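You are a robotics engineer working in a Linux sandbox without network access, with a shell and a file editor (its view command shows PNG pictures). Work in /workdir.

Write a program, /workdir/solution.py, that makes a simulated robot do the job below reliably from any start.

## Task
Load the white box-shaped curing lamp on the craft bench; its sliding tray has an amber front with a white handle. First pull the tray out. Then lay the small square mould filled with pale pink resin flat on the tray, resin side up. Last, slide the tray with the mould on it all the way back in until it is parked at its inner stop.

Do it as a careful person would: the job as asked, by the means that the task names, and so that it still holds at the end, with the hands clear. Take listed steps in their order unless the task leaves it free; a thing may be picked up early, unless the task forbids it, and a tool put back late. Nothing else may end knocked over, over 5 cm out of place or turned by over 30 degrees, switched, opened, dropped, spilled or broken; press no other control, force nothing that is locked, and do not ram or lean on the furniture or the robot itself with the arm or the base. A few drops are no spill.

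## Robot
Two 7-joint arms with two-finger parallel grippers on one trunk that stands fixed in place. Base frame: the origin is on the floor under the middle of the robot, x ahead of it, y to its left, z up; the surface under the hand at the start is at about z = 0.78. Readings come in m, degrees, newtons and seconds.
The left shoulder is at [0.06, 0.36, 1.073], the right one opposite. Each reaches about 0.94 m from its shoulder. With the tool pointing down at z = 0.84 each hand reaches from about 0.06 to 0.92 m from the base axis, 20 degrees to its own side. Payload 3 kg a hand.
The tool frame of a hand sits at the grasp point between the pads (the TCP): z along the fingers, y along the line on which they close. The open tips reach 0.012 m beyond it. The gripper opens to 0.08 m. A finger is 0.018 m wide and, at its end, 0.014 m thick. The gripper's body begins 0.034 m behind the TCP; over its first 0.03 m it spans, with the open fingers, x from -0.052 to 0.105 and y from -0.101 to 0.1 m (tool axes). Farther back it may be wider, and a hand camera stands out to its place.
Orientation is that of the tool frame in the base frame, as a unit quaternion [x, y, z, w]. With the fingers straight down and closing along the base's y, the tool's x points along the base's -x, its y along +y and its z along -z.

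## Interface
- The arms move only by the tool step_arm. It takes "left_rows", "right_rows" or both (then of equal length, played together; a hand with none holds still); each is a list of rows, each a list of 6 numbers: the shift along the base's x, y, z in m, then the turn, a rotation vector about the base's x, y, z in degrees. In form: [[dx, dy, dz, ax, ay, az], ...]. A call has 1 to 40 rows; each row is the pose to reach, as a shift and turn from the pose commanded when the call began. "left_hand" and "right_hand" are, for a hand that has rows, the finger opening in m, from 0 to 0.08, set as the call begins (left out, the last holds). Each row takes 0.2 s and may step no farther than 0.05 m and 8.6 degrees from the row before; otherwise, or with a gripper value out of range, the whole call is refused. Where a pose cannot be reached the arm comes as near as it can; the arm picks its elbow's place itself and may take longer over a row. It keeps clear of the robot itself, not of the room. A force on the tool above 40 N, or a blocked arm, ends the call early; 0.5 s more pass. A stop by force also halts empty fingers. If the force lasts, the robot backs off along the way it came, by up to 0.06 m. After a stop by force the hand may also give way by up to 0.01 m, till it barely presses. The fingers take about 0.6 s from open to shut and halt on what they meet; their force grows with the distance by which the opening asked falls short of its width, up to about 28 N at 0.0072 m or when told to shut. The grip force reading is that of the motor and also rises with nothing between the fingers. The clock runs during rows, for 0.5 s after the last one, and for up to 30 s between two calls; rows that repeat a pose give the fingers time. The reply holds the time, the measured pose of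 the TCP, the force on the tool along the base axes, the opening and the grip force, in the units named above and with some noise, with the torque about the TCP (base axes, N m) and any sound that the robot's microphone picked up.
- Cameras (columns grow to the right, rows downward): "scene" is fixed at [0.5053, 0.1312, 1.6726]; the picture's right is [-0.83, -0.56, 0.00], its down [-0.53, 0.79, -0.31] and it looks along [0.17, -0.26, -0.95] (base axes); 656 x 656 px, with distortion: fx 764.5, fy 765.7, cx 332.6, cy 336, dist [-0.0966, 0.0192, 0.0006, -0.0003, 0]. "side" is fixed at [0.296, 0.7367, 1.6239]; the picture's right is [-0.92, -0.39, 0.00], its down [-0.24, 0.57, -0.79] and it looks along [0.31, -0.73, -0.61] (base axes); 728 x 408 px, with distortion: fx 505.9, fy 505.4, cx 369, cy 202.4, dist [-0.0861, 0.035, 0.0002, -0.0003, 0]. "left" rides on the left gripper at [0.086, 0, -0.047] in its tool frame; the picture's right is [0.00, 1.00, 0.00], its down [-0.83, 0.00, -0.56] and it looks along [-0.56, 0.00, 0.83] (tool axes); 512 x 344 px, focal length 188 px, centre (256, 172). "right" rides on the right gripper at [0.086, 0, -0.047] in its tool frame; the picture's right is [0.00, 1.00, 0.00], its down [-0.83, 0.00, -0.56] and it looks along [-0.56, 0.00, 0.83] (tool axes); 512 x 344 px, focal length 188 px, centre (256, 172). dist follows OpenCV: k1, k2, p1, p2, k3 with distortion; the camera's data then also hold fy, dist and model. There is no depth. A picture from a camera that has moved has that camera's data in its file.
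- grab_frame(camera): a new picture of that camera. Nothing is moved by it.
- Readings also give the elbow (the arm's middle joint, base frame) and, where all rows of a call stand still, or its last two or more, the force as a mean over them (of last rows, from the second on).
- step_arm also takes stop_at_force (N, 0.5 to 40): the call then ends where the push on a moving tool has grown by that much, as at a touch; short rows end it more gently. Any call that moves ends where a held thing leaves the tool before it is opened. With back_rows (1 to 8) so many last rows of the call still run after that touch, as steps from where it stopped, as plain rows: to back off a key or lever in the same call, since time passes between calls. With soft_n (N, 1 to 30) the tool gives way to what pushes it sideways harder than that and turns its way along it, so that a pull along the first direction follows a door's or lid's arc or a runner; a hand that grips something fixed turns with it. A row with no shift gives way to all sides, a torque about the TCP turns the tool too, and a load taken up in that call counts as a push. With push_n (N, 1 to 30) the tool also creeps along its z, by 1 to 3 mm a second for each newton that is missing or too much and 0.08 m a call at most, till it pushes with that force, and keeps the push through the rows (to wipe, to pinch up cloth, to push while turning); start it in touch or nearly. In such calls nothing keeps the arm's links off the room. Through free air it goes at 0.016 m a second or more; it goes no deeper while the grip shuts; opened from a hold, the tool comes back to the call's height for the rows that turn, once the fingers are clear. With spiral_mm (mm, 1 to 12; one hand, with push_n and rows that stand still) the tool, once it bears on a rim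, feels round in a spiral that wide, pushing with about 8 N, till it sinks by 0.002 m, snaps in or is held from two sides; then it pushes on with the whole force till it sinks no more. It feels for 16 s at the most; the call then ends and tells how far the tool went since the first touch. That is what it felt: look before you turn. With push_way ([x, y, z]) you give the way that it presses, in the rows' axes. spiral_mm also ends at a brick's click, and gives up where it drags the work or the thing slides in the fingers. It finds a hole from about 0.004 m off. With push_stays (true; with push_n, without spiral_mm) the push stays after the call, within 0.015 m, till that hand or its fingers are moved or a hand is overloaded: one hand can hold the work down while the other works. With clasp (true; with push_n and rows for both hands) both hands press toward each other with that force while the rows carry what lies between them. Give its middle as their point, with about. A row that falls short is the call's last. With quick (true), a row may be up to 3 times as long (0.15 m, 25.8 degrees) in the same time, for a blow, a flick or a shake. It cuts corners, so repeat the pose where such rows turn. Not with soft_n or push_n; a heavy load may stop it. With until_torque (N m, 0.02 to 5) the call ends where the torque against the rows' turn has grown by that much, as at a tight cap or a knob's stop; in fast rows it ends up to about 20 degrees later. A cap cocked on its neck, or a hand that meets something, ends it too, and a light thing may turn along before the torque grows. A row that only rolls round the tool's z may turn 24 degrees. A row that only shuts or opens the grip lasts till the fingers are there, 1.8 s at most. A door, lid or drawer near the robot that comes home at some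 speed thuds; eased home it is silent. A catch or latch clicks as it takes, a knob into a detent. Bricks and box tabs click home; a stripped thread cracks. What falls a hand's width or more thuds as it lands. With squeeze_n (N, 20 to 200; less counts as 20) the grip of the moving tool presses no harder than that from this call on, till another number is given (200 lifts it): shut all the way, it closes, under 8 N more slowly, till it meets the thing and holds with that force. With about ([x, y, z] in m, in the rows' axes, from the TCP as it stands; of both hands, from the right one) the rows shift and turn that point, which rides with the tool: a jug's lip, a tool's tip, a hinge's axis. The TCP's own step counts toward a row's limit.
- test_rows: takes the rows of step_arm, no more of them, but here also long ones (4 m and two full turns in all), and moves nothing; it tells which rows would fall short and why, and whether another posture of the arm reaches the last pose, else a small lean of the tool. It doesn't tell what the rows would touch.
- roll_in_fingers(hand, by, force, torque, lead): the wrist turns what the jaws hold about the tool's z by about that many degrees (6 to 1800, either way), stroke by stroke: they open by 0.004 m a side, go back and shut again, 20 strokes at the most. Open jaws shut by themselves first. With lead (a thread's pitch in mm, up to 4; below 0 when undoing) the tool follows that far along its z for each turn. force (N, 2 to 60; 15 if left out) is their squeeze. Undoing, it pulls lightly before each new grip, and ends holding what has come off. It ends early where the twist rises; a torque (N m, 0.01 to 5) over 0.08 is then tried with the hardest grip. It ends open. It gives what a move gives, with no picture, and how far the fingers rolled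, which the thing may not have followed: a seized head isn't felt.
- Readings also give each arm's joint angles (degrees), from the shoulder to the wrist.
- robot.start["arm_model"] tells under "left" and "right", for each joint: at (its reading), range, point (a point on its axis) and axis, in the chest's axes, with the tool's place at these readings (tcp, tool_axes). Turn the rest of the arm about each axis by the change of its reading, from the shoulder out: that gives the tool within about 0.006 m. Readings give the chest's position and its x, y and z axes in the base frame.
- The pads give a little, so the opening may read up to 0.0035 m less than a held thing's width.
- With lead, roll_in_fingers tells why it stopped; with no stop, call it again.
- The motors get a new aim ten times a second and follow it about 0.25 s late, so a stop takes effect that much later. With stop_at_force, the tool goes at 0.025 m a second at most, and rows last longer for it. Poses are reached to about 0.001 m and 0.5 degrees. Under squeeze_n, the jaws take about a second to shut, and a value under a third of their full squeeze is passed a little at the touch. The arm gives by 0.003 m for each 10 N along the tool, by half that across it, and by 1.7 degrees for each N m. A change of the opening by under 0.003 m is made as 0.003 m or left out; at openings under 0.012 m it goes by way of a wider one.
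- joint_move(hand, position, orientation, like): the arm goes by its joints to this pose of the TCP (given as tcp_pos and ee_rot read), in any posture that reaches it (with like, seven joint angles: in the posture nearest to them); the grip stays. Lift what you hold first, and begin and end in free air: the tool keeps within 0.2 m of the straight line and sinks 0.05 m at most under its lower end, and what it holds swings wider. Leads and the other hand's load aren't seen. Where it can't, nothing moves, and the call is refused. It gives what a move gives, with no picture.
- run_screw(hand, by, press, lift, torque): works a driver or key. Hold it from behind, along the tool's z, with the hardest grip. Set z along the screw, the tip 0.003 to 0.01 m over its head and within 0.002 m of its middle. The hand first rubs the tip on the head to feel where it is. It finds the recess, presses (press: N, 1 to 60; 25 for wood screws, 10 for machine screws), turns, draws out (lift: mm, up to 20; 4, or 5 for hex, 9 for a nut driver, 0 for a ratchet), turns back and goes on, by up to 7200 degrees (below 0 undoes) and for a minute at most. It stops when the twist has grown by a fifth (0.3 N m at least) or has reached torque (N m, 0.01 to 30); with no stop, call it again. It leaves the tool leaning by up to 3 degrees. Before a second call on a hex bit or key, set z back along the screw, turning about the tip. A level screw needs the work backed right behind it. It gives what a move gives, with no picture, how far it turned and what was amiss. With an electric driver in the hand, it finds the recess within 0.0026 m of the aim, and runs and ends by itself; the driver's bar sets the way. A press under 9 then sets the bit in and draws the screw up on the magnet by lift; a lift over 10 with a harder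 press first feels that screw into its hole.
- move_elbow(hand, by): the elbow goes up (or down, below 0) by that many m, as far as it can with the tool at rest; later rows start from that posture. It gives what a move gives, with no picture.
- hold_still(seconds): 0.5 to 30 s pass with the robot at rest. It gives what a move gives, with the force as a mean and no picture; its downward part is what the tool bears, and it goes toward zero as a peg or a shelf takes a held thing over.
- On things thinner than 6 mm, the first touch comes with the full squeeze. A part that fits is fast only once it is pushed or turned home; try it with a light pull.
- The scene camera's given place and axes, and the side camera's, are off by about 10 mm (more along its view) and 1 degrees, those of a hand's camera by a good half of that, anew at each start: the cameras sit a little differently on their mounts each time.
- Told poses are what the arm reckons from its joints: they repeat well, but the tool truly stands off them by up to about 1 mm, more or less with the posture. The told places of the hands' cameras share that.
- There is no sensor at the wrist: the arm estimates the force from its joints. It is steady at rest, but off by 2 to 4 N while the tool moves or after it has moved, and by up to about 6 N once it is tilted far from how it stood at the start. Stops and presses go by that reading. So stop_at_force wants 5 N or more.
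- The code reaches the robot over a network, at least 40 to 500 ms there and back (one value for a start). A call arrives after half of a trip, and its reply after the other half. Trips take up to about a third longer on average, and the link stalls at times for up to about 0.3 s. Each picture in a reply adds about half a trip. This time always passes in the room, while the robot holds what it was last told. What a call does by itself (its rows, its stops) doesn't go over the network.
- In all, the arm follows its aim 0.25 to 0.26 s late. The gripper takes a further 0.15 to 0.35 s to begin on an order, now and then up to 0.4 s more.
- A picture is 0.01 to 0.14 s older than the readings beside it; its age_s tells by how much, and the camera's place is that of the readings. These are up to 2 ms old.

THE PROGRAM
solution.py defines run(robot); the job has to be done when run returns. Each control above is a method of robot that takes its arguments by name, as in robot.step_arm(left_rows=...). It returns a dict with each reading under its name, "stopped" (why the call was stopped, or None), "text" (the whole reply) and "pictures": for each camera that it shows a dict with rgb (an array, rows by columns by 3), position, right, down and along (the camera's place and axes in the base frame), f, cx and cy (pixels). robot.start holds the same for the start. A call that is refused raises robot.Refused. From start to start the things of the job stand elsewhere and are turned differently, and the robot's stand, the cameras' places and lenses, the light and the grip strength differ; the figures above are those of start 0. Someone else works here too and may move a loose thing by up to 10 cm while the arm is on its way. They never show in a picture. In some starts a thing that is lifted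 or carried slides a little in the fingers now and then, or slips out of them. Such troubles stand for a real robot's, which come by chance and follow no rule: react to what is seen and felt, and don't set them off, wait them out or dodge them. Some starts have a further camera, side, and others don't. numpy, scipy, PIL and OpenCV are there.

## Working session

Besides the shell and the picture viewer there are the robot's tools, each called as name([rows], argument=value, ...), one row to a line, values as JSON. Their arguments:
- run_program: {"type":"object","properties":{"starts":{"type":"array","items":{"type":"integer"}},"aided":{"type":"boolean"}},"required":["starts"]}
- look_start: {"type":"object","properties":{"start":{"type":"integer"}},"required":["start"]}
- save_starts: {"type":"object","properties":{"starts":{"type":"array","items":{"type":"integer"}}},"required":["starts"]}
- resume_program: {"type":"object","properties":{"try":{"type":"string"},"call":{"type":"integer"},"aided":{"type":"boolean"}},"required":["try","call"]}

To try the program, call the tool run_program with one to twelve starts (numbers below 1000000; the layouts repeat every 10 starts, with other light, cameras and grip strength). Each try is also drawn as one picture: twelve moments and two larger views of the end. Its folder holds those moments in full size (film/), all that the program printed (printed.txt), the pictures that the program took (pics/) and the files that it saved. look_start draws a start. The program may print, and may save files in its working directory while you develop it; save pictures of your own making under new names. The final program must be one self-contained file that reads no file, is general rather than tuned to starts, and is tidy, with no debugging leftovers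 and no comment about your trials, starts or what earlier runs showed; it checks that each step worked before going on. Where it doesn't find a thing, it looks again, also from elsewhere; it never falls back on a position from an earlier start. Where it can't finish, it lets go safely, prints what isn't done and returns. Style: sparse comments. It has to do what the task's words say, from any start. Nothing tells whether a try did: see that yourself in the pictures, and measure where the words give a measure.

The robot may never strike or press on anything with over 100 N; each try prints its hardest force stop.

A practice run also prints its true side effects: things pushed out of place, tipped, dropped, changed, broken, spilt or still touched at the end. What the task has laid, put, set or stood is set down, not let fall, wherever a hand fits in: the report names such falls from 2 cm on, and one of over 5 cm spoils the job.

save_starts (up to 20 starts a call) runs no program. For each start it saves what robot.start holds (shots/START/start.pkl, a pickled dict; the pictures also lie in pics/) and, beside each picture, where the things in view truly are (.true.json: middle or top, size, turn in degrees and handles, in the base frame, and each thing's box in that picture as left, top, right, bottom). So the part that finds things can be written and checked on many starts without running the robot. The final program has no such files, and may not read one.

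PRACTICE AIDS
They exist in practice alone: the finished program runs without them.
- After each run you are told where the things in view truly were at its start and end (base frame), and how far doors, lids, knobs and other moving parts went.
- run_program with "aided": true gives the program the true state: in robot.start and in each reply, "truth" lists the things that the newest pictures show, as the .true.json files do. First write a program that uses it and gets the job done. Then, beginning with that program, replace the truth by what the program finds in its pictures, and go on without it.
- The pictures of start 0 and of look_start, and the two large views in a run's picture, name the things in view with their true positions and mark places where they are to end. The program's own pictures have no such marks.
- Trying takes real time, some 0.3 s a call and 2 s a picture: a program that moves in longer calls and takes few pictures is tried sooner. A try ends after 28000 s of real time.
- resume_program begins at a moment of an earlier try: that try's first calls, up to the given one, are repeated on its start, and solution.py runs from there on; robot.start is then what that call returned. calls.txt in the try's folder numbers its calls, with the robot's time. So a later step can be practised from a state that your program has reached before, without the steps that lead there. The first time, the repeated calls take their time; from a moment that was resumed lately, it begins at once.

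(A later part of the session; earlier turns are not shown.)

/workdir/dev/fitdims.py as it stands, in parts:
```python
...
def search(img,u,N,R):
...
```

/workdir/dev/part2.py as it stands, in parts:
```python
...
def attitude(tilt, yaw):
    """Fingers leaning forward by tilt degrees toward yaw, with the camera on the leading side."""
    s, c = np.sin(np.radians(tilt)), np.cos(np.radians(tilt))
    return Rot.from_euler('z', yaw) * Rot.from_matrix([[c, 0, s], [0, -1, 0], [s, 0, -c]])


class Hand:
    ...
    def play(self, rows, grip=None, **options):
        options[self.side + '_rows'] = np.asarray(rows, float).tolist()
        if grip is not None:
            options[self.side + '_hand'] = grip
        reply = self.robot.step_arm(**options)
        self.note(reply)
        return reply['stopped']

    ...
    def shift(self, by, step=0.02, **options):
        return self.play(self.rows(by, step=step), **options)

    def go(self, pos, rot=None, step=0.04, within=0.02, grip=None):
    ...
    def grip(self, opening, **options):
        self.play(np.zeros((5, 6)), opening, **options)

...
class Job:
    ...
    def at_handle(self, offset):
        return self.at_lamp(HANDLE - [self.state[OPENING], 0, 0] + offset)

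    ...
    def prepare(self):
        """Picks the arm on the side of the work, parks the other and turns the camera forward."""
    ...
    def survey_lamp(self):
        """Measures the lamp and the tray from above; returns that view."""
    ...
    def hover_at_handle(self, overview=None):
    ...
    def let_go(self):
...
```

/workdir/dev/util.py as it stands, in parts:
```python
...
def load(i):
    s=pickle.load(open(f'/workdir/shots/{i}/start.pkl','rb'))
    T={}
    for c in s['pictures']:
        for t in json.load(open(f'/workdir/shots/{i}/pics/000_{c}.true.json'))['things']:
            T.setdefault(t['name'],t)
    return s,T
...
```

```bash
cd /workdir; grep -h "press" runs/006_start{3,5,9,12}/printed.txt | cut -c1-150; python3 - <<'E'
import pickle,numpy as np
s=pickle.load(open('shots/0/start.pkl','rb'))
m=s['arm_model']['left']
print(m.keys() if isinstance(m,dict) else type(m))
print(m)
E
cd dev; cat > exp_head.py <<'E'


import traceback
np.set_printoptions(precision=4, suppress=True, linewidth=200)
class Spy:
    def __init__(s, robot):
        s.r = robot; s.start = robot.start; s.Refused = robot.Refused; s.T = {}; s.note(robot.start); s.log = open('log.txt', 'w')
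    def note(s, r):
        for t in r.get('truth') or []: s.T[t['name']] = t
        return r
    def step_arm(s, **k): s.last = s.note(s.r.step_arm(**k)); return s.last
    def test_rows(s, **k): return s.r.test_rows(**k)
    def grab_frame(s, **k): return s.note(s.r.grab_frame(**k))
    def say(s, *a): print(*a, file=s.log, flush=True)
    def show(s, tag, h='right'):
        t, l, r = s.T['curing tray'], s.T['uv lamp'], s.last
        s.say('%-16s tray %6.1f hz %.3f' % (tag, 1000 * t['now'], t['handles'][0][2]), 'L', l['centre'], l['yaw'], 't', l['tilt'], 'z %.4f' % r[h + '_tcp_pos'][2], 'pitch %.1f' % np.degrees(np.arccos(-Rot.from_quat(r[h + '_ee_rot']).as_matrix()[2, 2])), 'F', r[h + '_force'], 'Ty', r[h + '_torque'][1], 'g', r[h + '_finger_gap'], r[h + '_finger_force'], r['stopped'] or '')
def begin(robot):
    s = Spy(robot); j = Job(s); j.prepare(); j.hover_at_handle(j.survey_lamp()); return s, j
def take(s, j, dx=0.004, dz=0.002, tilt=40):
    j.hand.go(j.at_handle([dx, 0, dz]), attitude(tilt, j.yaw), 0.01, 0.0007); j.holding = 'handle'; j.hand.grip(0.0, squeeze_n=200); s.show('grip')
E
cat > exp.sh <<'E'
#!/bin/bash
cd /workdir/dev; cat part1.py part2.py exp_head.py - > ../solution.py
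E
chmod +x exp.sh; ./exp.sh <<'E'
def run(robot):
    s, j = begin(robot); h = j.hand
    take(s, j, dz=0.004)
    def adj(dz, p):
        h.play([[0, 0, -dz * k / 3, 0, p * k / 3, 0] for k in (1, 2, 3)]); s.show('adj %.0f %.1f' % (dz * 1000, p))
    def st(d, step=0.003):
        h.shift(-d * j.inward, step); s.show('stroke %.0f' % (d * 1000))
    adj(0.003, 0); adj(0.003, 0); adj(0.002, 0)
    for k in range(4): st(0.015)
    adj(0, 2); adj(0, 2)
    for k in range(2): st(0.015)
    adj(0, 2)
    st(0.01); st(0.01)
    st(-0.01); st(-0.01)
    adj(0, 2); adj(0.001, 0)
    st(0.01); st(0.01); st(-0.01, 0.001); st(-0.01, 0.006)
    for k in range(5): st(-0.015)
    j.let_go()
E
```

```text
press 0.0015 0 grip 22.7 dF [0.2 0.  2.4] dT [-0.04  0.01 -0.01] dz 0.0
press 0.002 3 grip 23.3 dF [-1.4 -0.8  2.9] dT [ 0.06 -0.07  0.12] dz 0.5
press 0.0015 0 grip 24.1 dF [0.4 0.  2.6] dT [-0.02  0.02 -0.02] dz 0.0
press 0.002 3 grip 24.3 dF [-2.9 -2.8  3.8] dT [ 0.02 -0.12  0.02] dz 0.4
press 0.0015 0 grip 25.4 dF [ 0.1 -0.3  2.6] dT [0.03 0.   0.04] dz 0.0
press 0.002 3 grip 25.0 dF [-1.7 -2.9  5.7] dT [0.07 0.07 0.41] dz 0.6
press 0.0015 0 grip 24.1 dF [-1.  -0.8  3. ] dT [0.03 0.01 0.12] dz 0.0
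press 0.002 3 grip 24.4 dF [-2.8 -2.2  2.3] dT [ 0.13 -0.13  0.14] dz 0.4
dict_keys(['at', 'range', 'point', 'axis', 'slides', 'tcp', 'tool_axes'])
{'at': [18.25, -4.67, 4.59, 124.22, 0.41, 60.38, 22.65], 'range': [[-164.0, 164.0], [-99.0, 99.0], [-164.0, 164.0], [6.0, 174.0], [-164.0, 164.0], [-33.0, 179.0], [-209.0, 119.0]], 'point': [[0.06, 0.36, 0.0], [0.06, 0.36, 0.0], [0.0356, 0.368, 0.315], [0.1114, 0.3361, 0.3216], [0.457, 0.1915, 0.2039], [0.457, 0.1915, 0.2039], [0.5384, 0.1577, 0.097]], 'axis': [[0.0, 0.0, -1.0], [0.3131, 0.9497, 0.0], [0.0773, -0.0255, -0.9967], [0.3878, 0.9217, 0.0065], [-0.8029, 0.3344, 0.4935], [0.3846, 0.9231, 0.0003], [-0.001, 0.0001, 1.0]], 'slides': [False, False, False, False, False, False, False], 'tcp': [0.5385, 0.1577, -0.003], 'tool_axes': [[-1.0, -0.0006, -0.001], [-0.0006, 1.0, -0.0001], [0.001, -0.0001, -1.0]]}
```

run_program(starts=[28], aided=true)

```text
start 28: the program ran to its end; ended at 69 s after 39 calls; force stops 0; side effects: none; picture: runs/009_start28/film.png
truly, at the start (base frame, m): curing tray middle [0.944, -0.05, 0.797], slid to 0.0 (shut 0.0, open 0.115); filled resin mould middle [0.554, -0.043, 0.785], turned -21.0 degrees; heart bead board middle [0.702, 0.175, 0.783], turned -76.0 degrees; label roll middle [0.738, 0.268, 0.805], turned -90.0 degrees; label roll middle [0.688, 0.32, 0.805], turned -90.0 degrees; fish bead board middle [0.722, 0.075, 0.783], turned -109.0 degrees; heat press heat dial middle [0.832, 0.176, 0.838], turned to 0.0 degrees (shut 0.0, open 180.0); spent label roll middle [0.698, 0.388, 0.805], turned -90.0 degrees; heat press switch middle [0.824, 0.315, 0.83], turned to -0.0 degrees (shut 0.0, open 20.0); brooch middle [0.692, -0.27, 0.785],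 turned -90.0 degrees; rubber stamp middle [0.695, -0.36, 0.812], turned -112.0 degrees; bangle middle [0.74, -0.2, 0.786], turned -90.0 degrees; pin back middle [0.71, 0.475, 0.786], turned -90.0 degrees; heat press middle [0.933, 0.24, 0.821], turned -90.0 degrees; ink pad middle [0.78, -0.38, 0.787], turned -81.0 degrees; ultrasonic cleaner start button middle [0.864, -0.328, 0.828], slid to -0.0 (shut 0.0, open 0.002)
truly, at the end (base frame, m): curing tray middle [0.929, -0.05, 0.797], slid to 0.0124 (shut 0.0, open 0.115); filled resin mould middle [0.554, -0.043, 0.785], turned -21.0 degrees; curing tray bed top [0.95, -0.051, 0.789], turned -91.0 degrees; uv lamp start button middle [0.942, -0.095, 0.865], slid to -0.0 (shut 0.0, open 0.002); uv lamp middle [0.983, -0.051, 0.822], turned -91.0 degrees; fish bead board middle [0.722, 0.075, 0.783], turned -109.0 degrees; bangle middle [0.74, -0.2, 0.786], turned -90.0 degrees; heat press heat dial middle [0.832, 0.176, 0.838], turned to 0.0 degrees (shut 0.0, open 180.0); ultrasonic cleaner middle [0.94, -0.3, 0.823], turned -90.0 degrees; heart bead board middle [0.702, 0.175, 0.783], turned -76.0 degrees; brooch middle [0.692, -0.27, 0.785], turned -90.0 degrees; ultrasonic cleaner lid middle [0.944, -0.3, 0.869], turned to -0.0 degrees (shut 0.0, open 100.0); ultrasonic cleaner start button middle [0.864, -0.328, 0.828], slid to -0.0 (shut 0.0, open 0.002); uv lamp cord middle [1.126, -0.091, 0.807]; heat press middle [0.933, 0.24, 0.821], turned -90.0 degrees; uv lamp plug middle [1.168, -0.11, 0.91], turned -90.0 degrees
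truly, parts that move: curing tray slides from 0 (shut) to 115 (open) mm: 0 at the start, 0 to 105.7 on the way, 12.4 at the end; heat press heat dial turns from 0 (shut) to 180 (open) degrees: 0 at the start, 0 to 0 on the way, 0 at the end; heat press switch turns from 0 (shut) to 20 (open) degrees: -0 at the start, -0 to -0 on the way, -0 at the end; ultrasonic cleaner start button slides from 0 (shut) to 2 (open) mm: -0 at the start, -0 to -0 on the way, -0 at the end; press lever turns from 0 (shut) to 32 (open) degrees: -0 at the start, -0 to -0 on the way, -0 at the end; ultrasonic cleaner lid turns from 0 (shut) to 100 (open) degrees: -0 at the start, -0 to -0 on the way, -0 at the end; uv lamp start button slides from 0 (shut) to 2 (open) mm: -0 at the start, -0 to -0 on the way, -0 at the end
```

```bash
cd /workdir; cat $(ls -d runs/*_start28 | tail -1)/log.txt
```

```text
grip             tray   -0.0 hz 0.810 L [0.985, -0.05, 0.822] -90.0 t 0 z 0.8139 pitch 39.9 F [0.2, -2.0, 0.0] Ty 0.15 g 0.0592 30.9 
adj 3 0.0        tray   -0.0 hz 0.810 L [0.985, -0.05, 0.822] -90.0 t 0 z 0.8138 pitch 40.1 F [-1.7, -3.1, 4.3] Ty 0.13 g 0.0592 31.1 
adj 3 0.0        tray   -0.0 hz 0.810 L [0.985, -0.05, 0.822] -90.0 t 0 z 0.8138 pitch 40.3 F [-5.4, -4.8, 9.1] Ty 0.1 g 0.0592 31.3 
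adj 2 0.0        tray   -0.0 hz 0.810 L [0.985, -0.05, 0.822] -90.0 t 0 z 0.8137 pitch 40.3 F [-5.9, -5.4, 10.2] Ty 0.07 g 0.0592 31.2 
stroke 15        tray   12.7 hz 0.810 L [0.985, -0.05, 0.822] -90.0 t 0 z 0.8137 pitch 40.6 F [4.3, -5.0, 8.3] Ty 0.0 g 0.0592 31.2 
stroke 15        tray   27.8 hz 0.810 L [0.985, -0.05, 0.822] -90.0 t 0 z 0.8137 pitch 40.6 F [3.4, -4.7, 7.5] Ty -0.29 g 0.0592 30.9 
stroke 15        tray   42.1 hz 0.810 L [0.985, -0.05, 0.822] -90.0 t 0 z 0.8131 pitch 40.6 F [5.2, -4.3, 9.3] Ty -0.04 g 0.0592 30.7 
stroke 15        tray   56.4 hz 0.808 L [0.983, -0.05, 0.824] -90.0 t 2 z 0.8113 pitch 40.3 F [4.4, -2.0, 6.0] Ty -0.12 g 0.0588 30.8 
adj 0 2.0        tray   56.7 hz 0.808 L [0.983, -0.051, 0.823] -91.0 t 1 z 0.8114 pitch 38.3 F [1.2, -2.7, 8.0] Ty -0.26 g 0.0588 30.4 
adj 0 2.0        tray   56.8 hz 0.808 L [0.983, -0.051, 0.823] -91.0 t 1 z 0.8116 pitch 36.3 F [1.6, -3.9, 7.8] Ty -0.14 g 0.0588 30.5 
stroke 15        tray   71.3 hz 0.807 L [0.982, -0.051, 0.824] -91.0 t 2 z 0.8105 pitch 36.4 F [5.2, -2.9, 6.6] Ty 0.21 g 0.0588 30.6 
stroke 15        tray   86.1 hz 0.806 L [0.982, -0.051, 0.824] -91.0 t 2 z 0.8097 pitch 36.4 F [4.8, -2.3, 5.2] Ty -0.09 g 0.0588 30.6 
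adj 0 2.0        tray   86.3 hz 0.807 L [0.982, -0.051, 0.824] -91.0 t 2 z 0.8105 pitch 34.6 F [2.1, -2.1, 5.2] Ty -0.13 g 0.0588 30.4 
stroke 10        tray   95.6 hz 0.806 L [0.982, -0.051, 0.824] -91.0 t 2 z 0.8097 pitch 34.3 F [3.8, -1.7, 2.8] Ty -0.11 g 0.0588 29.7 
stroke 10        tray  105.7 hz 0.805 L [0.981, -0.051, 0.824] -91.0 t 2 z 0.8090 pitch 34.2 F [3.9, -2.3, 4.7] Ty -0.02 g 0.0588 30.3 
stroke -10       tray   98.1 hz 0.806 L [0.982, -0.051, 0.824] -91.0 t 2 z 0.8099 pitch 34.1 F [-3.7, -2.8, 5.7] Ty -0.33 g 0.0588 30.2 
stroke -10       tray   88.3 hz 0.806 L [0.982, -0.051, 0.824] -91.0 t 2 z 0.8100 pitch 34.2 F [-7.8, -2.5, 6.1] Ty -0.37 g 0.0588 30.2 
adj 0 2.0        tray   88.2 hz 0.807 L [0.982, -0.051, 0.824] -91.0 t 2 z 0.8109 pitch 32.5 F [-5.4, -2.5, 7.2] Ty -0.25 g 0.0588 30.4 
adj 1 0.0        tray   87.9 hz 0.805 L [0.981, -0.051, 0.825] -91.0 t 2 z 0.8093 pitch 32.5 F [-5.9, -2.8, 6.9] Ty -0.24 g 0.0588 30.5 
stroke 10        tray   95.5 hz 0.805 L [0.981, -0.051, 0.825] -91.0 t 2 z 0.8085 pitch 32.4 F [5.3, -0.6, 4.6] Ty 0.15 g 0.0588 30.1 
stroke 10        tray  105.2 hz 0.804 L [0.981, -0.051, 0.825] -91.0 t 2 z 0.8080 pitch 32.3 F [4.3, -2.1, 2.9] Ty -0.07 g 0.0588 29.9 
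stroke -10       tray   97.5 hz 0.805 L [0.981, -0.051, 0.825] -91.0 t 2 z 0.8087 pitch 32.3 F [-3.6, -1.5, 4.0] Ty -0.1 g 0.0588 29.6 
stroke -10       tray   87.8 hz 0.805 L [0.981, -0.051, 0.825] -91.0 t 2 z 0.8086 pitch 32.3 F [-7.0, -3.2, 6.6] Ty -0.33 g 0.0588 30.2 
stroke -15       tray   72.7 hz 0.806 L [0.981, -0.051, 0.825] -91.0 t 2 z 0.8101 pitch 32.3 F [-6.7, -4.7, 7.4] Ty -0.15 g 0.0588 29.8 
stroke -15       tray   58.1 hz 0.808 L [0.982, -0.051, 0.824] -91.0 t 2 z 0.8111 pitch 32.4 F [-5.7, -3.9, 7.6] Ty -0.28 g 0.0588 30.2 
stroke -15       tray   42.8 hz 0.810 L [0.983, -0.051, 0.822] -91.0 t 0 z 0.8134 pitch 32.5 F [-5.9, -4.8, 11.8] Ty -0.04 g 0.0588 30.6 
stroke -15       tray   27.8 hz 0.810 L [0.983, -0.051, 0.822] -91.0 t 0 z 0.8130 pitch 32.5 F [-3.7, -3.1, 11.6] Ty -0.06 g 0.0588 30.1 
stroke -15       tray   12.4 hz 0.810 L [0.983, -0.051, 0.822] -91.0 t 0 z 0.8130 pitch 32.5 F [-6.7, -5.5, 10.7] Ty -0.25 g 0.0588 30.0 
```

```bash
cd /workdir; python3 - <<'E'
import glob,re,numpy as np
for f in sorted(glob.glob('runs/00[78]_*/log.txt')):
    L=[l for l in open(f) if re.match(r'[\d.]+ (slide_tray|grip) ',l)]
    rows=[]
    for l in L:
        p=eval(re.search(r'\[[^]]*\]',l).group(0));F=eval(re.search(r'F (\[[^]]*\])',l).group(1));T=float(re.search(r' T([-\d.]+) ',l).group(1));X=eval(re.search(r' L(\[[^]]*\])',l).group(1))[0]
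        rows.append((p[0],F[0],F[2],T,X))
    r=np.array(rows);d=np.diff(r[:,0]);dT=np.diff(r[:,3])
    out=(d<-0.012)&(d>-0.04);inn=(d>0.012)&(d<0.04)
    print(f.split('/')[1],'pull %.1f push %.1f -> %.1f'%(r[1:,1][out].mean(),r[1:,1][inn].mean(),(r[1:,1][out].mean()-r[1:,1][inn].mean())/2),'fz %.1f'%r[1:,2][out|inn].mean(),'lamp range %.0f'%(1000*np.ptp(r[:,4])))
E
for s in 3 5 9 12; do grep "tray" runs/006_start$s/printed.txt | head -8 | sed 's/.*dF//' | tr '\n' ' '; echo; done; head -30 runs/005_start3/printed.txt | cut -c1-150
```

```text
007_start20 pull 3.2 push -3.1 -> 3.1 fz 1.7 lamp range 2
007_start23 pull 3.7 push -4.4 -> 4.0 fz 5.7 lamp range 2
008_start21 pull 4.1 push -1.6 -> 2.9 fz 4.4 lamp range 1
008_start22 pull 4.7 push -3.2 -> 4.0 fz 2.8 lamp range 3
008_start24 pull 1.4 push -4.0 -> 2.7 fz 4.0 lamp range 1
008_start25 pull 4.2 push -3.1 -> 3.6 fz 2.9 lamp range 3
008_start26 pull 5.5 push -3.9 -> 4.7 fz 4.0 lamp range 2
008_start27 pull 5.0 push -3.5 -> 4.2 fz 1.4 lamp range 2
008_start28 pull 3.5 push -5.3 -> 4.4 fz 4.4 lamp range 101
008_start29 pull 3.4 push -6.1 -> 4.8 fz 1.1 lamp range 4
 [ 3.4 -0.7  1.7] dz -0.2  [3.3 0.  2.3] dz -0.1  [ 3.2 -0.9  1.4] dz -0.2  [ 3.2 -0.3  1.5] dz -0.2  [-5.4 -0.2  3.8] dz -0.6  [-5.  -1.   3.2] dz -0.5  [-5.6 -0.5  3.5] dz -0.8  [-6.2 -0.9  2.4] dz -0.6 
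 [4.6 1.4 2. ] dz -0.2  [5.3 1.  2.1] dz 0.0  [5.6 0.7 1.5] dz -0.3  [4.9 1.  3.6] dz -0.3  [-3.  -1.7  2.8] dz -0.4  [-3.2 -1.2  4.1] dz -0.3  [-3.1 -0.7  4.3] dz -0.2  [-2.1 -1.6  2. ] dz -0.2 
 [3.3 0.6 0.5] dz -0.1  [5.3 0.2 1.3] dz 0.0  [2.8 0.  1.1] dz 0.0  [ 4.6 -0.1  1.3] dz 0.0  [-3.4 -1.4  1.1] dz -0.2  [-4.2 -2.   1.9] dz -0.4  [-5.7 -2.7  3. ] dz -0.3  [-3.9 -2.7  2.8] dz -0.2 
 [5.9 1.4 1.9] dz -0.1  [ 4.5 -0.3  4.5] dz -0.1  [4.7 2.7 3.4] dz 0.0  [4.5 0.7 2. ] dz -0.3  [-5.8  0.5  4.1] dz -0.3  [-3.7 -1.4  5.4] dz -0.4  [-4.  -0.5  6.4] dz -0.3  [-3.5 -1.6  5.1] dz -0.3 
v 4 d -16.0 tray 0.7 lamp [-15.   0.   0.] dF [-0.2 -0.6 -0.6]
v 8 d -16.0 tray 0.1 lamp [-15.  -1.   0.] dF [1.8 0.2 0. ]
v 16 d -24.0 tray 0.4 lamp [-23.  -1.   0.] dF [ 3.7  0.3 -0.6]
v 32 d -32.0 tray 10.8 lamp [-21.  -1.   0.] dF [ 3.3 -1.6 -0.6]
v 8 d -20.0 tray 19.9 lamp [0. 0. 0.] dF [ 3.4  0.3 -0.6]
v 8 d 20.0 tray 0.0 lamp [19.  0.  0.] dF [ 0.3  1.5 -0.3]
v 16 d 24.0 tray 0.0 lamp [23.  0.  0.] dF [-2.9  0.5 -1.1]
v 32 d 32.0 tray -0.6 lamp [32.  0.  0.] dF [-1.4 -0.7  0.5]
```

```bash
cd /workdir; cat dev/part1.py
```

```text
"""Load the curing lamp: pull its tray out, lay the resin mould on it, slide the tray home."""
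from collections import namedtuple

import cv2
import numpy as np
from scipy.spatial.transform import Rotation as Rot

# Lamp frame: origin on the bench under the middle of the front face, x into the lamp, z up.
BENCH = 0.78
LAMP_TOP = 0.083
BUTTON = np.array([0.035, -0.045])
HANDLE = np.array([-0.029, 0.0, 0.03])
TRAVEL = 0.115
BED_Z = 0.009
MOULD_Z = 0.011

# What is known is one vector: the hand camera's mounting error (shift, turn), the lamp's
# pose (x, y, z, yaw), how far the tray is out, and the mould's pose.
MOUNT, LAMP, OPENING, MOULD = slice(0, 6), slice(6, 10), 10, slice(11, 15)


def luma(colours):
    return colours.mean(-1)


def paleness(colours):
    return colours[..., 2] - colours[..., 0]


def pinkness(colours):
    return colours[..., 0] - 1.5 * colours[..., 1] + 0.5 * colours[..., 2]


CHANNELS = {
    'dark': lambda rgb: -luma(rgb),
    'light': luma,
    'pink': pinkness,
    'pale': lambda rgb: rgb[..., 2] - 0.6 * rgb[..., 0],
    'grey': lambda rgb: 100 * paleness(np.log(rgb + 8)),
    'amber': lambda rgb: -0.3 * rgb[..., 1] - 0.7 * rgb[..., 2],
}


def place(points, pose):
    c, s = np.cos(pose[3]), np.sin(pose[3])
    return np.asarray(points) @ np.array([[c, s, 0], [-s, c, 0], [0, 0, 1]]) + pose[:3]


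def unplace(points, pose):
    c, s = np.cos(pose[3]), np.sin(pose[3])
    return (np.asarray(points) - pose[:3]) @ np.array([[c, -s, 0], [s, c, 0], [0, 0, 1]])


def block(lo, hi, radius=0.0):
    """Points that span a box with rounded edges."""
    lo, hi = np.array(lo) + radius, np.array(hi) - radius
    corners = lo + np.array(list(np.ndindex(2, 2, 2))) * (hi - lo)
    if not radius:
        return corners
    k = np.arange(80) + 0.5
    z, turn = 1 - k / 40, k * np.pi * (3 - np.sqrt(5))
    ball = np.c_[np.sqrt(1 - z * z) * np.cos(turn), np.sqrt(1 - z * z) * np.sin(turn), z]
    return (corners[:, None] + radius * np.r_[ball, np.eye(3), -np.eye(3)]).reshape(-1, 3)


def ring(radius, count=24):
    turn = np.arange(count) * 2 * np.pi / count
    return radius * np.c_[np.cos(turn), np.sin(turn)]


def drum(centre, radius, *heights):
    return np.concatenate([np.c_[centre + ring(radius), np.full(24, z)] for z in heights])


# A part is a convex body that is higher in its colour channel than what surrounds it.
Part = namedtuple('Part', 'carrier points channel shortest keep', defaults=(0.0, None))


def pair(part):
    return [part, part._replace(points=part.points * [1, -1, 1])]


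def hood_side(p):
    return (abs(p[:, 1]) > 0.07) & (p[:, 0] > 0.012) & (p[:, 0] < 0.1)


def post_side(p):
    return (abs(p[:, 1]) > 0.085) & (p[:, 0] < 0.01) & (p[:, 2] > 0.006) & (p[:, 2] < 0.052)


def upper_half(p):
    return p[:, 2] > 0.025


BODY = [
    Part('lamp', block([0.0251, -0.0047, 0.0827], [0.0446, 0.0446, 0.0827]), 'dark', 0.005),
    Part('lamp', drum(BUTTON, 0.0107, 0.0827, 0.0865), 'pink'),
    Part('lamp', block([0, -0.09, 0.062], [0.15, 0.09, 0.0805], 0.0075), 'pale', 0.02, hood_side),
    *pair(Part('lamp', block([0.0006, 0.07, 0], [0.05, 0.0896, 0.058], 0.002), 'pale', 0.02, post_side)),
]
GRIP = [
    Part('tray', block([-0.034, -0.021, 0.025], [-0.024, 0.021, 0.035], 0.005), 'pale', 0.02),
    *pair(Part('tray', block([-0.025, 0.02, 0.025], [-0.003, 0.03, 0.035], 0.005), 'pale', 0.008)),
]
TRAY = GRIP + [
    Part('tray', block([-0.0068, -0.0733, 0.008], [-0.0033, 0.0733, 0.057], 0.0015), 'amber', 0.01, upper_half),
]
PADS = pair(Part('hand', block([-0.009, 0.0406, -0.0047], [0.009, 0.0496, 0.0102]), 'dark', 0.004))
SHELL = Part('mould', block([-0.025, -0.025, 0], [0.025, 0.025, 0.0104], 0.0025), 'grey', 0.02)
RESIN = Part('mould', drum(np.zeros(2), 0.019, MOULD_Z), 'pink')
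GLOSS = Part('mould', drum(np.zeros(2), 0.0195, 0.0105), 'light')

Edges = namedtuple('Edges', 'part points pixels normals')


def sample(image, pixels):
    at = np.asarray(pixels, np.float32)
    return cv2.remap(image, at[..., 0], at[..., 1], cv2.INTER_LINEAR, borderMode=cv2.BORDER_REPLICATE)


def behind(points, eye, lo, hi):
    """Which points a box hides from the eye."""
    ray = eye - points
    ray[abs(ray) < 1e-9] = 1e-9
    a, b = (lo - points) / ray, (hi - points) / ray
    near, far = np.minimum(a, b).max(-1), np.maximum(a, b).min(-1)
    return (far > np.maximum(near, 0)) & (near < 1)


class View:
    """A picture and its camera; that of the working hand also knows where the fingers are."""

    def __init__(self, picture, hand=None):
        self.picture = picture
        self.rgb = np.asarray(picture['rgb'], np.float32)[..., :3].copy()
        self.origin = np.array(picture['position'], float)
        self.axes = np.array([picture['right'], picture['down'], picture['along']], float)
        self.on_hand = hand is not None
        if hand is not None:
            self.tcp, self.tool, self.gap = hand.pos, hand.rot.as_matrix(), hand.gap
        self.channels = {}

    def channel(self, name):
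        if name not in self.channels:
            self.channels[name] = CHANNELS[name](cv2.GaussianBlur(self.rgb, (0, 0), 0.7))
        return self.channels[name]

    def eye(self, state):
        return self.origin + state[:3] @ self.axes * self.on_hand

    def camera_axes(self, state):
        return self.axes.T @ cv2.Rodrigues(state[3:6] * self.on_hand)[0]

    def project(self, points, state):
        q = (points - self.eye(state)) @ self.camera_axes(state)
        depth = np.maximum(q[..., 2], 1e-3)
        x, y = q[..., 0] / depth, q[..., 1] / depth
        p = self.picture
        if p.get('dist') is not None:
            k1, k2, p1, p2, k3 = p['dist']
            r = np.minimum(x * x + y * y, 1.5)
            gain = 1 + r * (k1 + r * (k2 + r * k3))
            x, y = (x * gain + 2 * p1 * x * y + p2 * (r + 2 * x * x),
                    y * gain + 2 * p2 * x * y + p1 * (r + 2 * y * y))
        return np.stack([p['f'] * x + p['cx'], p.get('fy', p['f']) * y + p['cy']], -1)

    def shows(self, points, state, past_fingers=True):
        pixels = self.project(points, state)
        height, width = self.rgb.shape[:2]
        seen = ((pixels > 3) & (pixels < [width - 4, height - 4])).all(-1)
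        if self.on_hand and past_fingers:
            local, eye = (points - self.tcp) @ self.tool, (self.eye(state) - self.tcp) @ self.tool
            half = self.gap / 2
            for flip in ([1, 1, 1], [1, -1, 1]):
                for lo, hi in (([-0.01, half - 0.001, -0.008], [0.01, half + 0.016, 0.012]),
                               ([-0.011, half + 0.008, -0.05], [0.011, 0.1, -0.005]),
                               ([-0.05, 0.0, -0.1], [0.028, 0.1, -0.035])):
                    seen &= ~behind(local * flip, eye * flip, lo, hi)
        return seen

    def world(self, carrier, points, state):
        if carrier == 'hand':
            return self.tcp + points @ self.tool.T
        if carrier == 'mould':
            return place(points, state[MOULD])
        return place(points - [state[OPENING] * (carrier == 'tray'), 0, 0], state[LAMP])

    def outline(self, part, state):
        """Points on the part's visible silhouette, with its outward normals in the picture."""
        pixels = self.project(self.world(part.carrier, part.points, state), state)
        hull = cv2.convexHull(pixels.astype(np.float32), returnPoints=False).ravel()
        middle = pixels[hull].mean(0)
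        points, normals = [np.zeros((0, 3))], [np.zeros((0, 2))]
        for a, b in zip(hull, np.roll(hull, -1)):
            span, run = part.points[b] - part.points[a], pixels[b] - pixels[a]
            length = np.hypot(*run)
            if length < 0.5 or np.linalg.norm(span) < part.shortest:
                continue
            count = int(np.clip(length // 4, 1, 24))
            t = 0.5 + ((np.arange(count) + 0.5) / count - 0.5) * max(0.0, 1 - 4 / length)
            normal = np.array([run[1], -run[0]]) / length
            points.append(part.points[a] + t[:, None] * span)
            normals.append(np.tile(normal * np.sign(normal @ (pixels[a] - middle)), (count, 1)))
        points, normals = np.concatenate(points), np.concatenate(normals)
        world = self.world(part.carrier, points, state)
        seen = self.shows(world, state, part.carrier != 'hand')
        if part.keep:
            seen &= part.keep(points)
        if part.carrier != 'hand' and state[LAMP].any():
            local, eye = unplace(world, state[LAMP]), unplace(self.eye(state), state[LAMP])
            out = state[OPENING]
            if part.points[:, 2].max() < 0.07:
                seen &= ~behind(local, eye, [0, -0.088, 0.062], [0.15, 0.088, 0.082])
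            if part.channel != 'amber':
                seen &= ~behind(local, eye, [-0.008 - out, -0.074, 0.006], [-0.002 - out, 0.074, 0.058])
        return Edges(part, points[seen], self.project(world[seen], state), normals[seen])

    def outlines(self, parts, state):
        return [e for e in (self.outline(part, state) for part in parts) if len(e.points)]

    def snap(self, edges, reach):
        """The strongest fitting step in the picture near each outline point."""
        t = np.arange(-reach - 1, reach + 1.01, 0.5)
        profile = sample(self.channel(edges.part.channel),
                         edges.pixels[:, None] + t[:, None] * edges.normals[:, None])
        step, t = profile[:, :-4] - profile[:, 4:], t[2:-2]
        peak = (step[:, 1:-1] >= step[:, :-2]) & (step[:, 1:-1] >= step[:, 2:])
        merit = peak * step[:, 1:-1] * np.exp(-0.5 * (t[1:-1] / reach) ** 2)
        k, row = merit.argmax(1) + 1, np.arange(len(step))
        a, b, c = step[row, k - 1], step[row, k], step[row, k + 1]
        offset = t[k] + 0.25 * np.clip((a - c) / np.minimum(a - 2 * b + c, -1e-6), -1, 1)
        return offset, merit.max(1) > 3

    def support(self, parts, state):
        """How many outline points lie on an edge of the picture, and how many were looked at."""
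        hits = total = 0
        for edges in self.outlines(parts, state):
            offset, found = self.snap(edges, 4)
            hits += int((found & (abs(offset) < 1.5)).sum())
            total += len(found)
        return hits, total

    def confirms(self, parts, state, share=0.6, least=12):
        hits, total = self.support(parts, state)
        return hits >= max(least, share * total)

    def best_shift(self, parts, state, shifts, width=2.0):
        """Which of the shifts lays the parts' outlines best on the picture."""
        score = np.zeros(len(shifts))
        for edges in self.outlines(parts, state):
            world = self.world(edges.part.carrier, edges.points, state)
            pixels = self.project(world + shifts[:, None], state)
            image = self.channel(edges.part.channel)
            step = sample(image, pixels - width * edges.normals) - sample(image, pixels + width * edges.normals)
            score += np.tanh(step / 30).sum(1)
        return int(score.argmax())

    def plan(self, state, lo, hi, z, cell):
        """Log colours of the level at height z as a map (rows along x), and where they are seen."""
        x, y = np.meshgrid(np.arange(lo[0], hi[0], cell), np.arange(lo[1], hi[1], cell), indexing='ij')
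        points = np.stack([x, y, np.full_like(x, z)], -1)
        colours = sample(cv2.GaussianBlur(self.rgb, (0, 0), 0.8), self.project(points, state))
        return np.log(colours + 8), self.shows(points, state)


def spread(mount=0.0, lamp=0.0, opening=0.0, mould=0.0):
    sigma = np.zeros(15)
    sigma[MOUNT], sigma[LAMP], sigma[OPENING], sigma[MOULD] = mount, lamp, opening, mould
    return sigma


def fit(views, parts, state, sigma, reaches=(8, 5, 3, 2), prior=None):
    """Adjusts the entries of the state that have a spread, till the outlines lie on the edges."""
    prior = state if prior is None else prior
    state, free = state.copy(), np.flatnonzero(sigma)
    for reach in reaches:
        matches = []
        for view in views:
            for edges in view.outlines(parts, state):
                offset, found = view.snap(edges, reach)
                target = edges.pixels + offset[:, None] * edges.normals
                matches.append((view, edges.part.carrier, edges.points[found], target[found], edges.normals[found]))
        if not matches:
            break

        def misses(s):
            return np.concatenate([((view.project(view.world(carrier, points, s), s) - target) * normals).sum(1)
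                                   for view, carrier, points, target, normals in matches])

        miss = misses(state)
        slope = np.stack([(misses(state + 1e-5 * np.eye(15)[k]) - miss) / 1e-5 for k in free], 1)
        stiffness, change = sigma[free] ** -2.0, np.zeros(len(free))
        for scale in (1.0, 0.5, 0.3, 0.3, 0.3):
            weighted = slope.T / (1 + ((miss + slope @ change) / (scale * reach)) ** 2)
            change = -np.linalg.solve(weighted @ slope + np.diag(stiffness),
                                      weighted @ miss + stiffness * (state - prior)[free])
        state[free] += change
    return state


def peaks(image, seen, small, large, count):
    """The cells where a blob of about this size stands out most."""
    blob = cv2.GaussianBlur(image, (0, 0), small) - cv2.GaussianBlur(image, (0, 0), large)
    cells = np.argwhere(seen & (blob >= cv2.dilate(blob, np.ones((7, 7), np.uint8))))
    return cells[np.argsort(-blob[tuple(cells.T)])[:count]]


def probe(colours, cells, offsets, yaws, cell):
    """Colours at a pattern of offsets, by candidate, yaw and offset."""
    c, s = np.cos(yaws)[:, None], np.sin(yaws)[:, None]
    x, y = np.asarray(offsets).T / cell
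    at = cells[:, None, None, ::-1] + np.stack([s * x + c * y, c * x - s * y], -1)
    return sample(colours, at.reshape(len(cells), -1, 2)).reshape(*at.shape[:3], 3)


def spot_lamp(view, state):
    """The lamp's rough pose, from the pink button and the black display on its plain white top."""
    lo, bench, cell = np.array([0.15, -0.8]), state[LAMP][2], 0.0025
    colours, seen = view.plan(state, lo, [1.25, 0.8], bench + LAMP_TOP, cell)
    cells = peaks(pinkness(colours), seen, 2.0, 6.0, 80)
    if not len(cells):
        return -1.0, None
    yaws = np.radians(np.arange(-180, 180, 2.5))

    def at(points):
        return probe(colours, cells, np.array(points) - BUTTON, yaws, cell)

    top = at([(x, y) for x in (0.014, 0.056) for y in np.linspace(-0.06, 0.06, 7)]
             + [(0.035, y) for y in (-0.068, -0.02, 0.062)])
    white = np.median(top, 2)
    display = at([(0.031, y) for y in (0.006, 0.02, 0.034)])
    button = at(BUTTON + ring(0.006, 8))
    dark = luma(white) - luma(display).max(-1)
    pink = np.median(pinkness(button), -1) - pinkness(white)
    plain = abs(top - white[:, :, None]).max((-1, -2))
    score = np.min([dark / 0.6, pink / 0.15, 2 - plain / 0.4, 2 - abs(paleness(white)) / 0.4], 0) + 0.05 * dark
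    k, j = np.unravel_index(score.argmax(), score.shape)
    near = np.cos(yaws - yaws[j]) > 0.9
    good = near & (score[k] > score[k, j] - 0.2)
    pose = np.r_[lo + cells[k] * cell, bench, np.angle(np.exp(1j * yaws[good]).sum())]
    pose[:3] = place(np.r_[-BUTTON, 0], pose)
    return score[k, j], pose


def spot_moulds(view, state, lo=(0.15, -0.7), hi=(1.0, 0.7)):
    """Rough poses of pale squares of the mould's size with a pinkish middle, the likeliest first."""
    bench, cell = state[LAMP][2], 0.002
    colours, seen = view.plan(state, lo, hi, bench + MOULD_Z, cell)
    cells = peaks(paleness(colours), seen, 8.0, 20.0, 40)
    if not len(cells):
        return []
    around = np.array(list(np.ndindex(7, 7))) - 3
    cells = (cells[:, None] + around).reshape(-1, 2)
    yaws = np.radians(np.arange(-45, 45, 6))

    def sides(distance, spots):
        pattern = [np.array([distance, t]) @ [[c, s], [-s, c]]
                   for c, s in ((1, 0), (0, 1), (-1, 0), (0, -1)) for t in spots]
        return probe(colours, cells, pattern, yaws, cell).reshape(len(cells), len(yaws), 4, len(spots), 3)

    rim, outside = sides(0.021, (-0.02, -0.01, 0.01, 0.02)), sides(0.034, (-0.016, 0.0, 0.016))
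    disc = probe(colours, cells, np.r_[ring(0.0145, 12), ring(0.006, 4)], yaws[:1], cell)
    shell = np.median(rim.reshape(len(cells), len(yaws), -1, 3), 2)
    steps = np.sort(paleness(rim).min(-1) - paleness(outside).mean(-1), -1)
    stands_out = (steps[..., 0] + 2 * steps[..., 1] + steps[..., 2]) / 4
    pink = np.median(pinkness(disc), -1) - pinkness(shell)
    odd = np.maximum(luma(shell) - luma(disc).min(-1) - 0.2, 0) + np.maximum(pink - 0.3, 0)
    odd += np.maximum(abs(paleness(shell) + 0.05) - 0.3, 0)
    odd += np.maximum(abs(paleness(disc).mean(-1) - paleness(shell)) - 0.15, 0)
    score = np.minimum(stands_out, 0.5) / 0.3 + np.clip(pink, -0.05, 0.08) / 0.1 - odd / 0.2
    found = []
    for k in np.argsort(-score.max(1)):
        pose = np.r_[lo + cells[k] * cell, bench, yaws[score[k].argmax()]]
        if score[k].max() < 0.2:
            break
        if all(np.hypot(*(pose - other)[:2]) > 0.04 for _, other in found):
            found.append((score[k].max(), pose))
    return found
```

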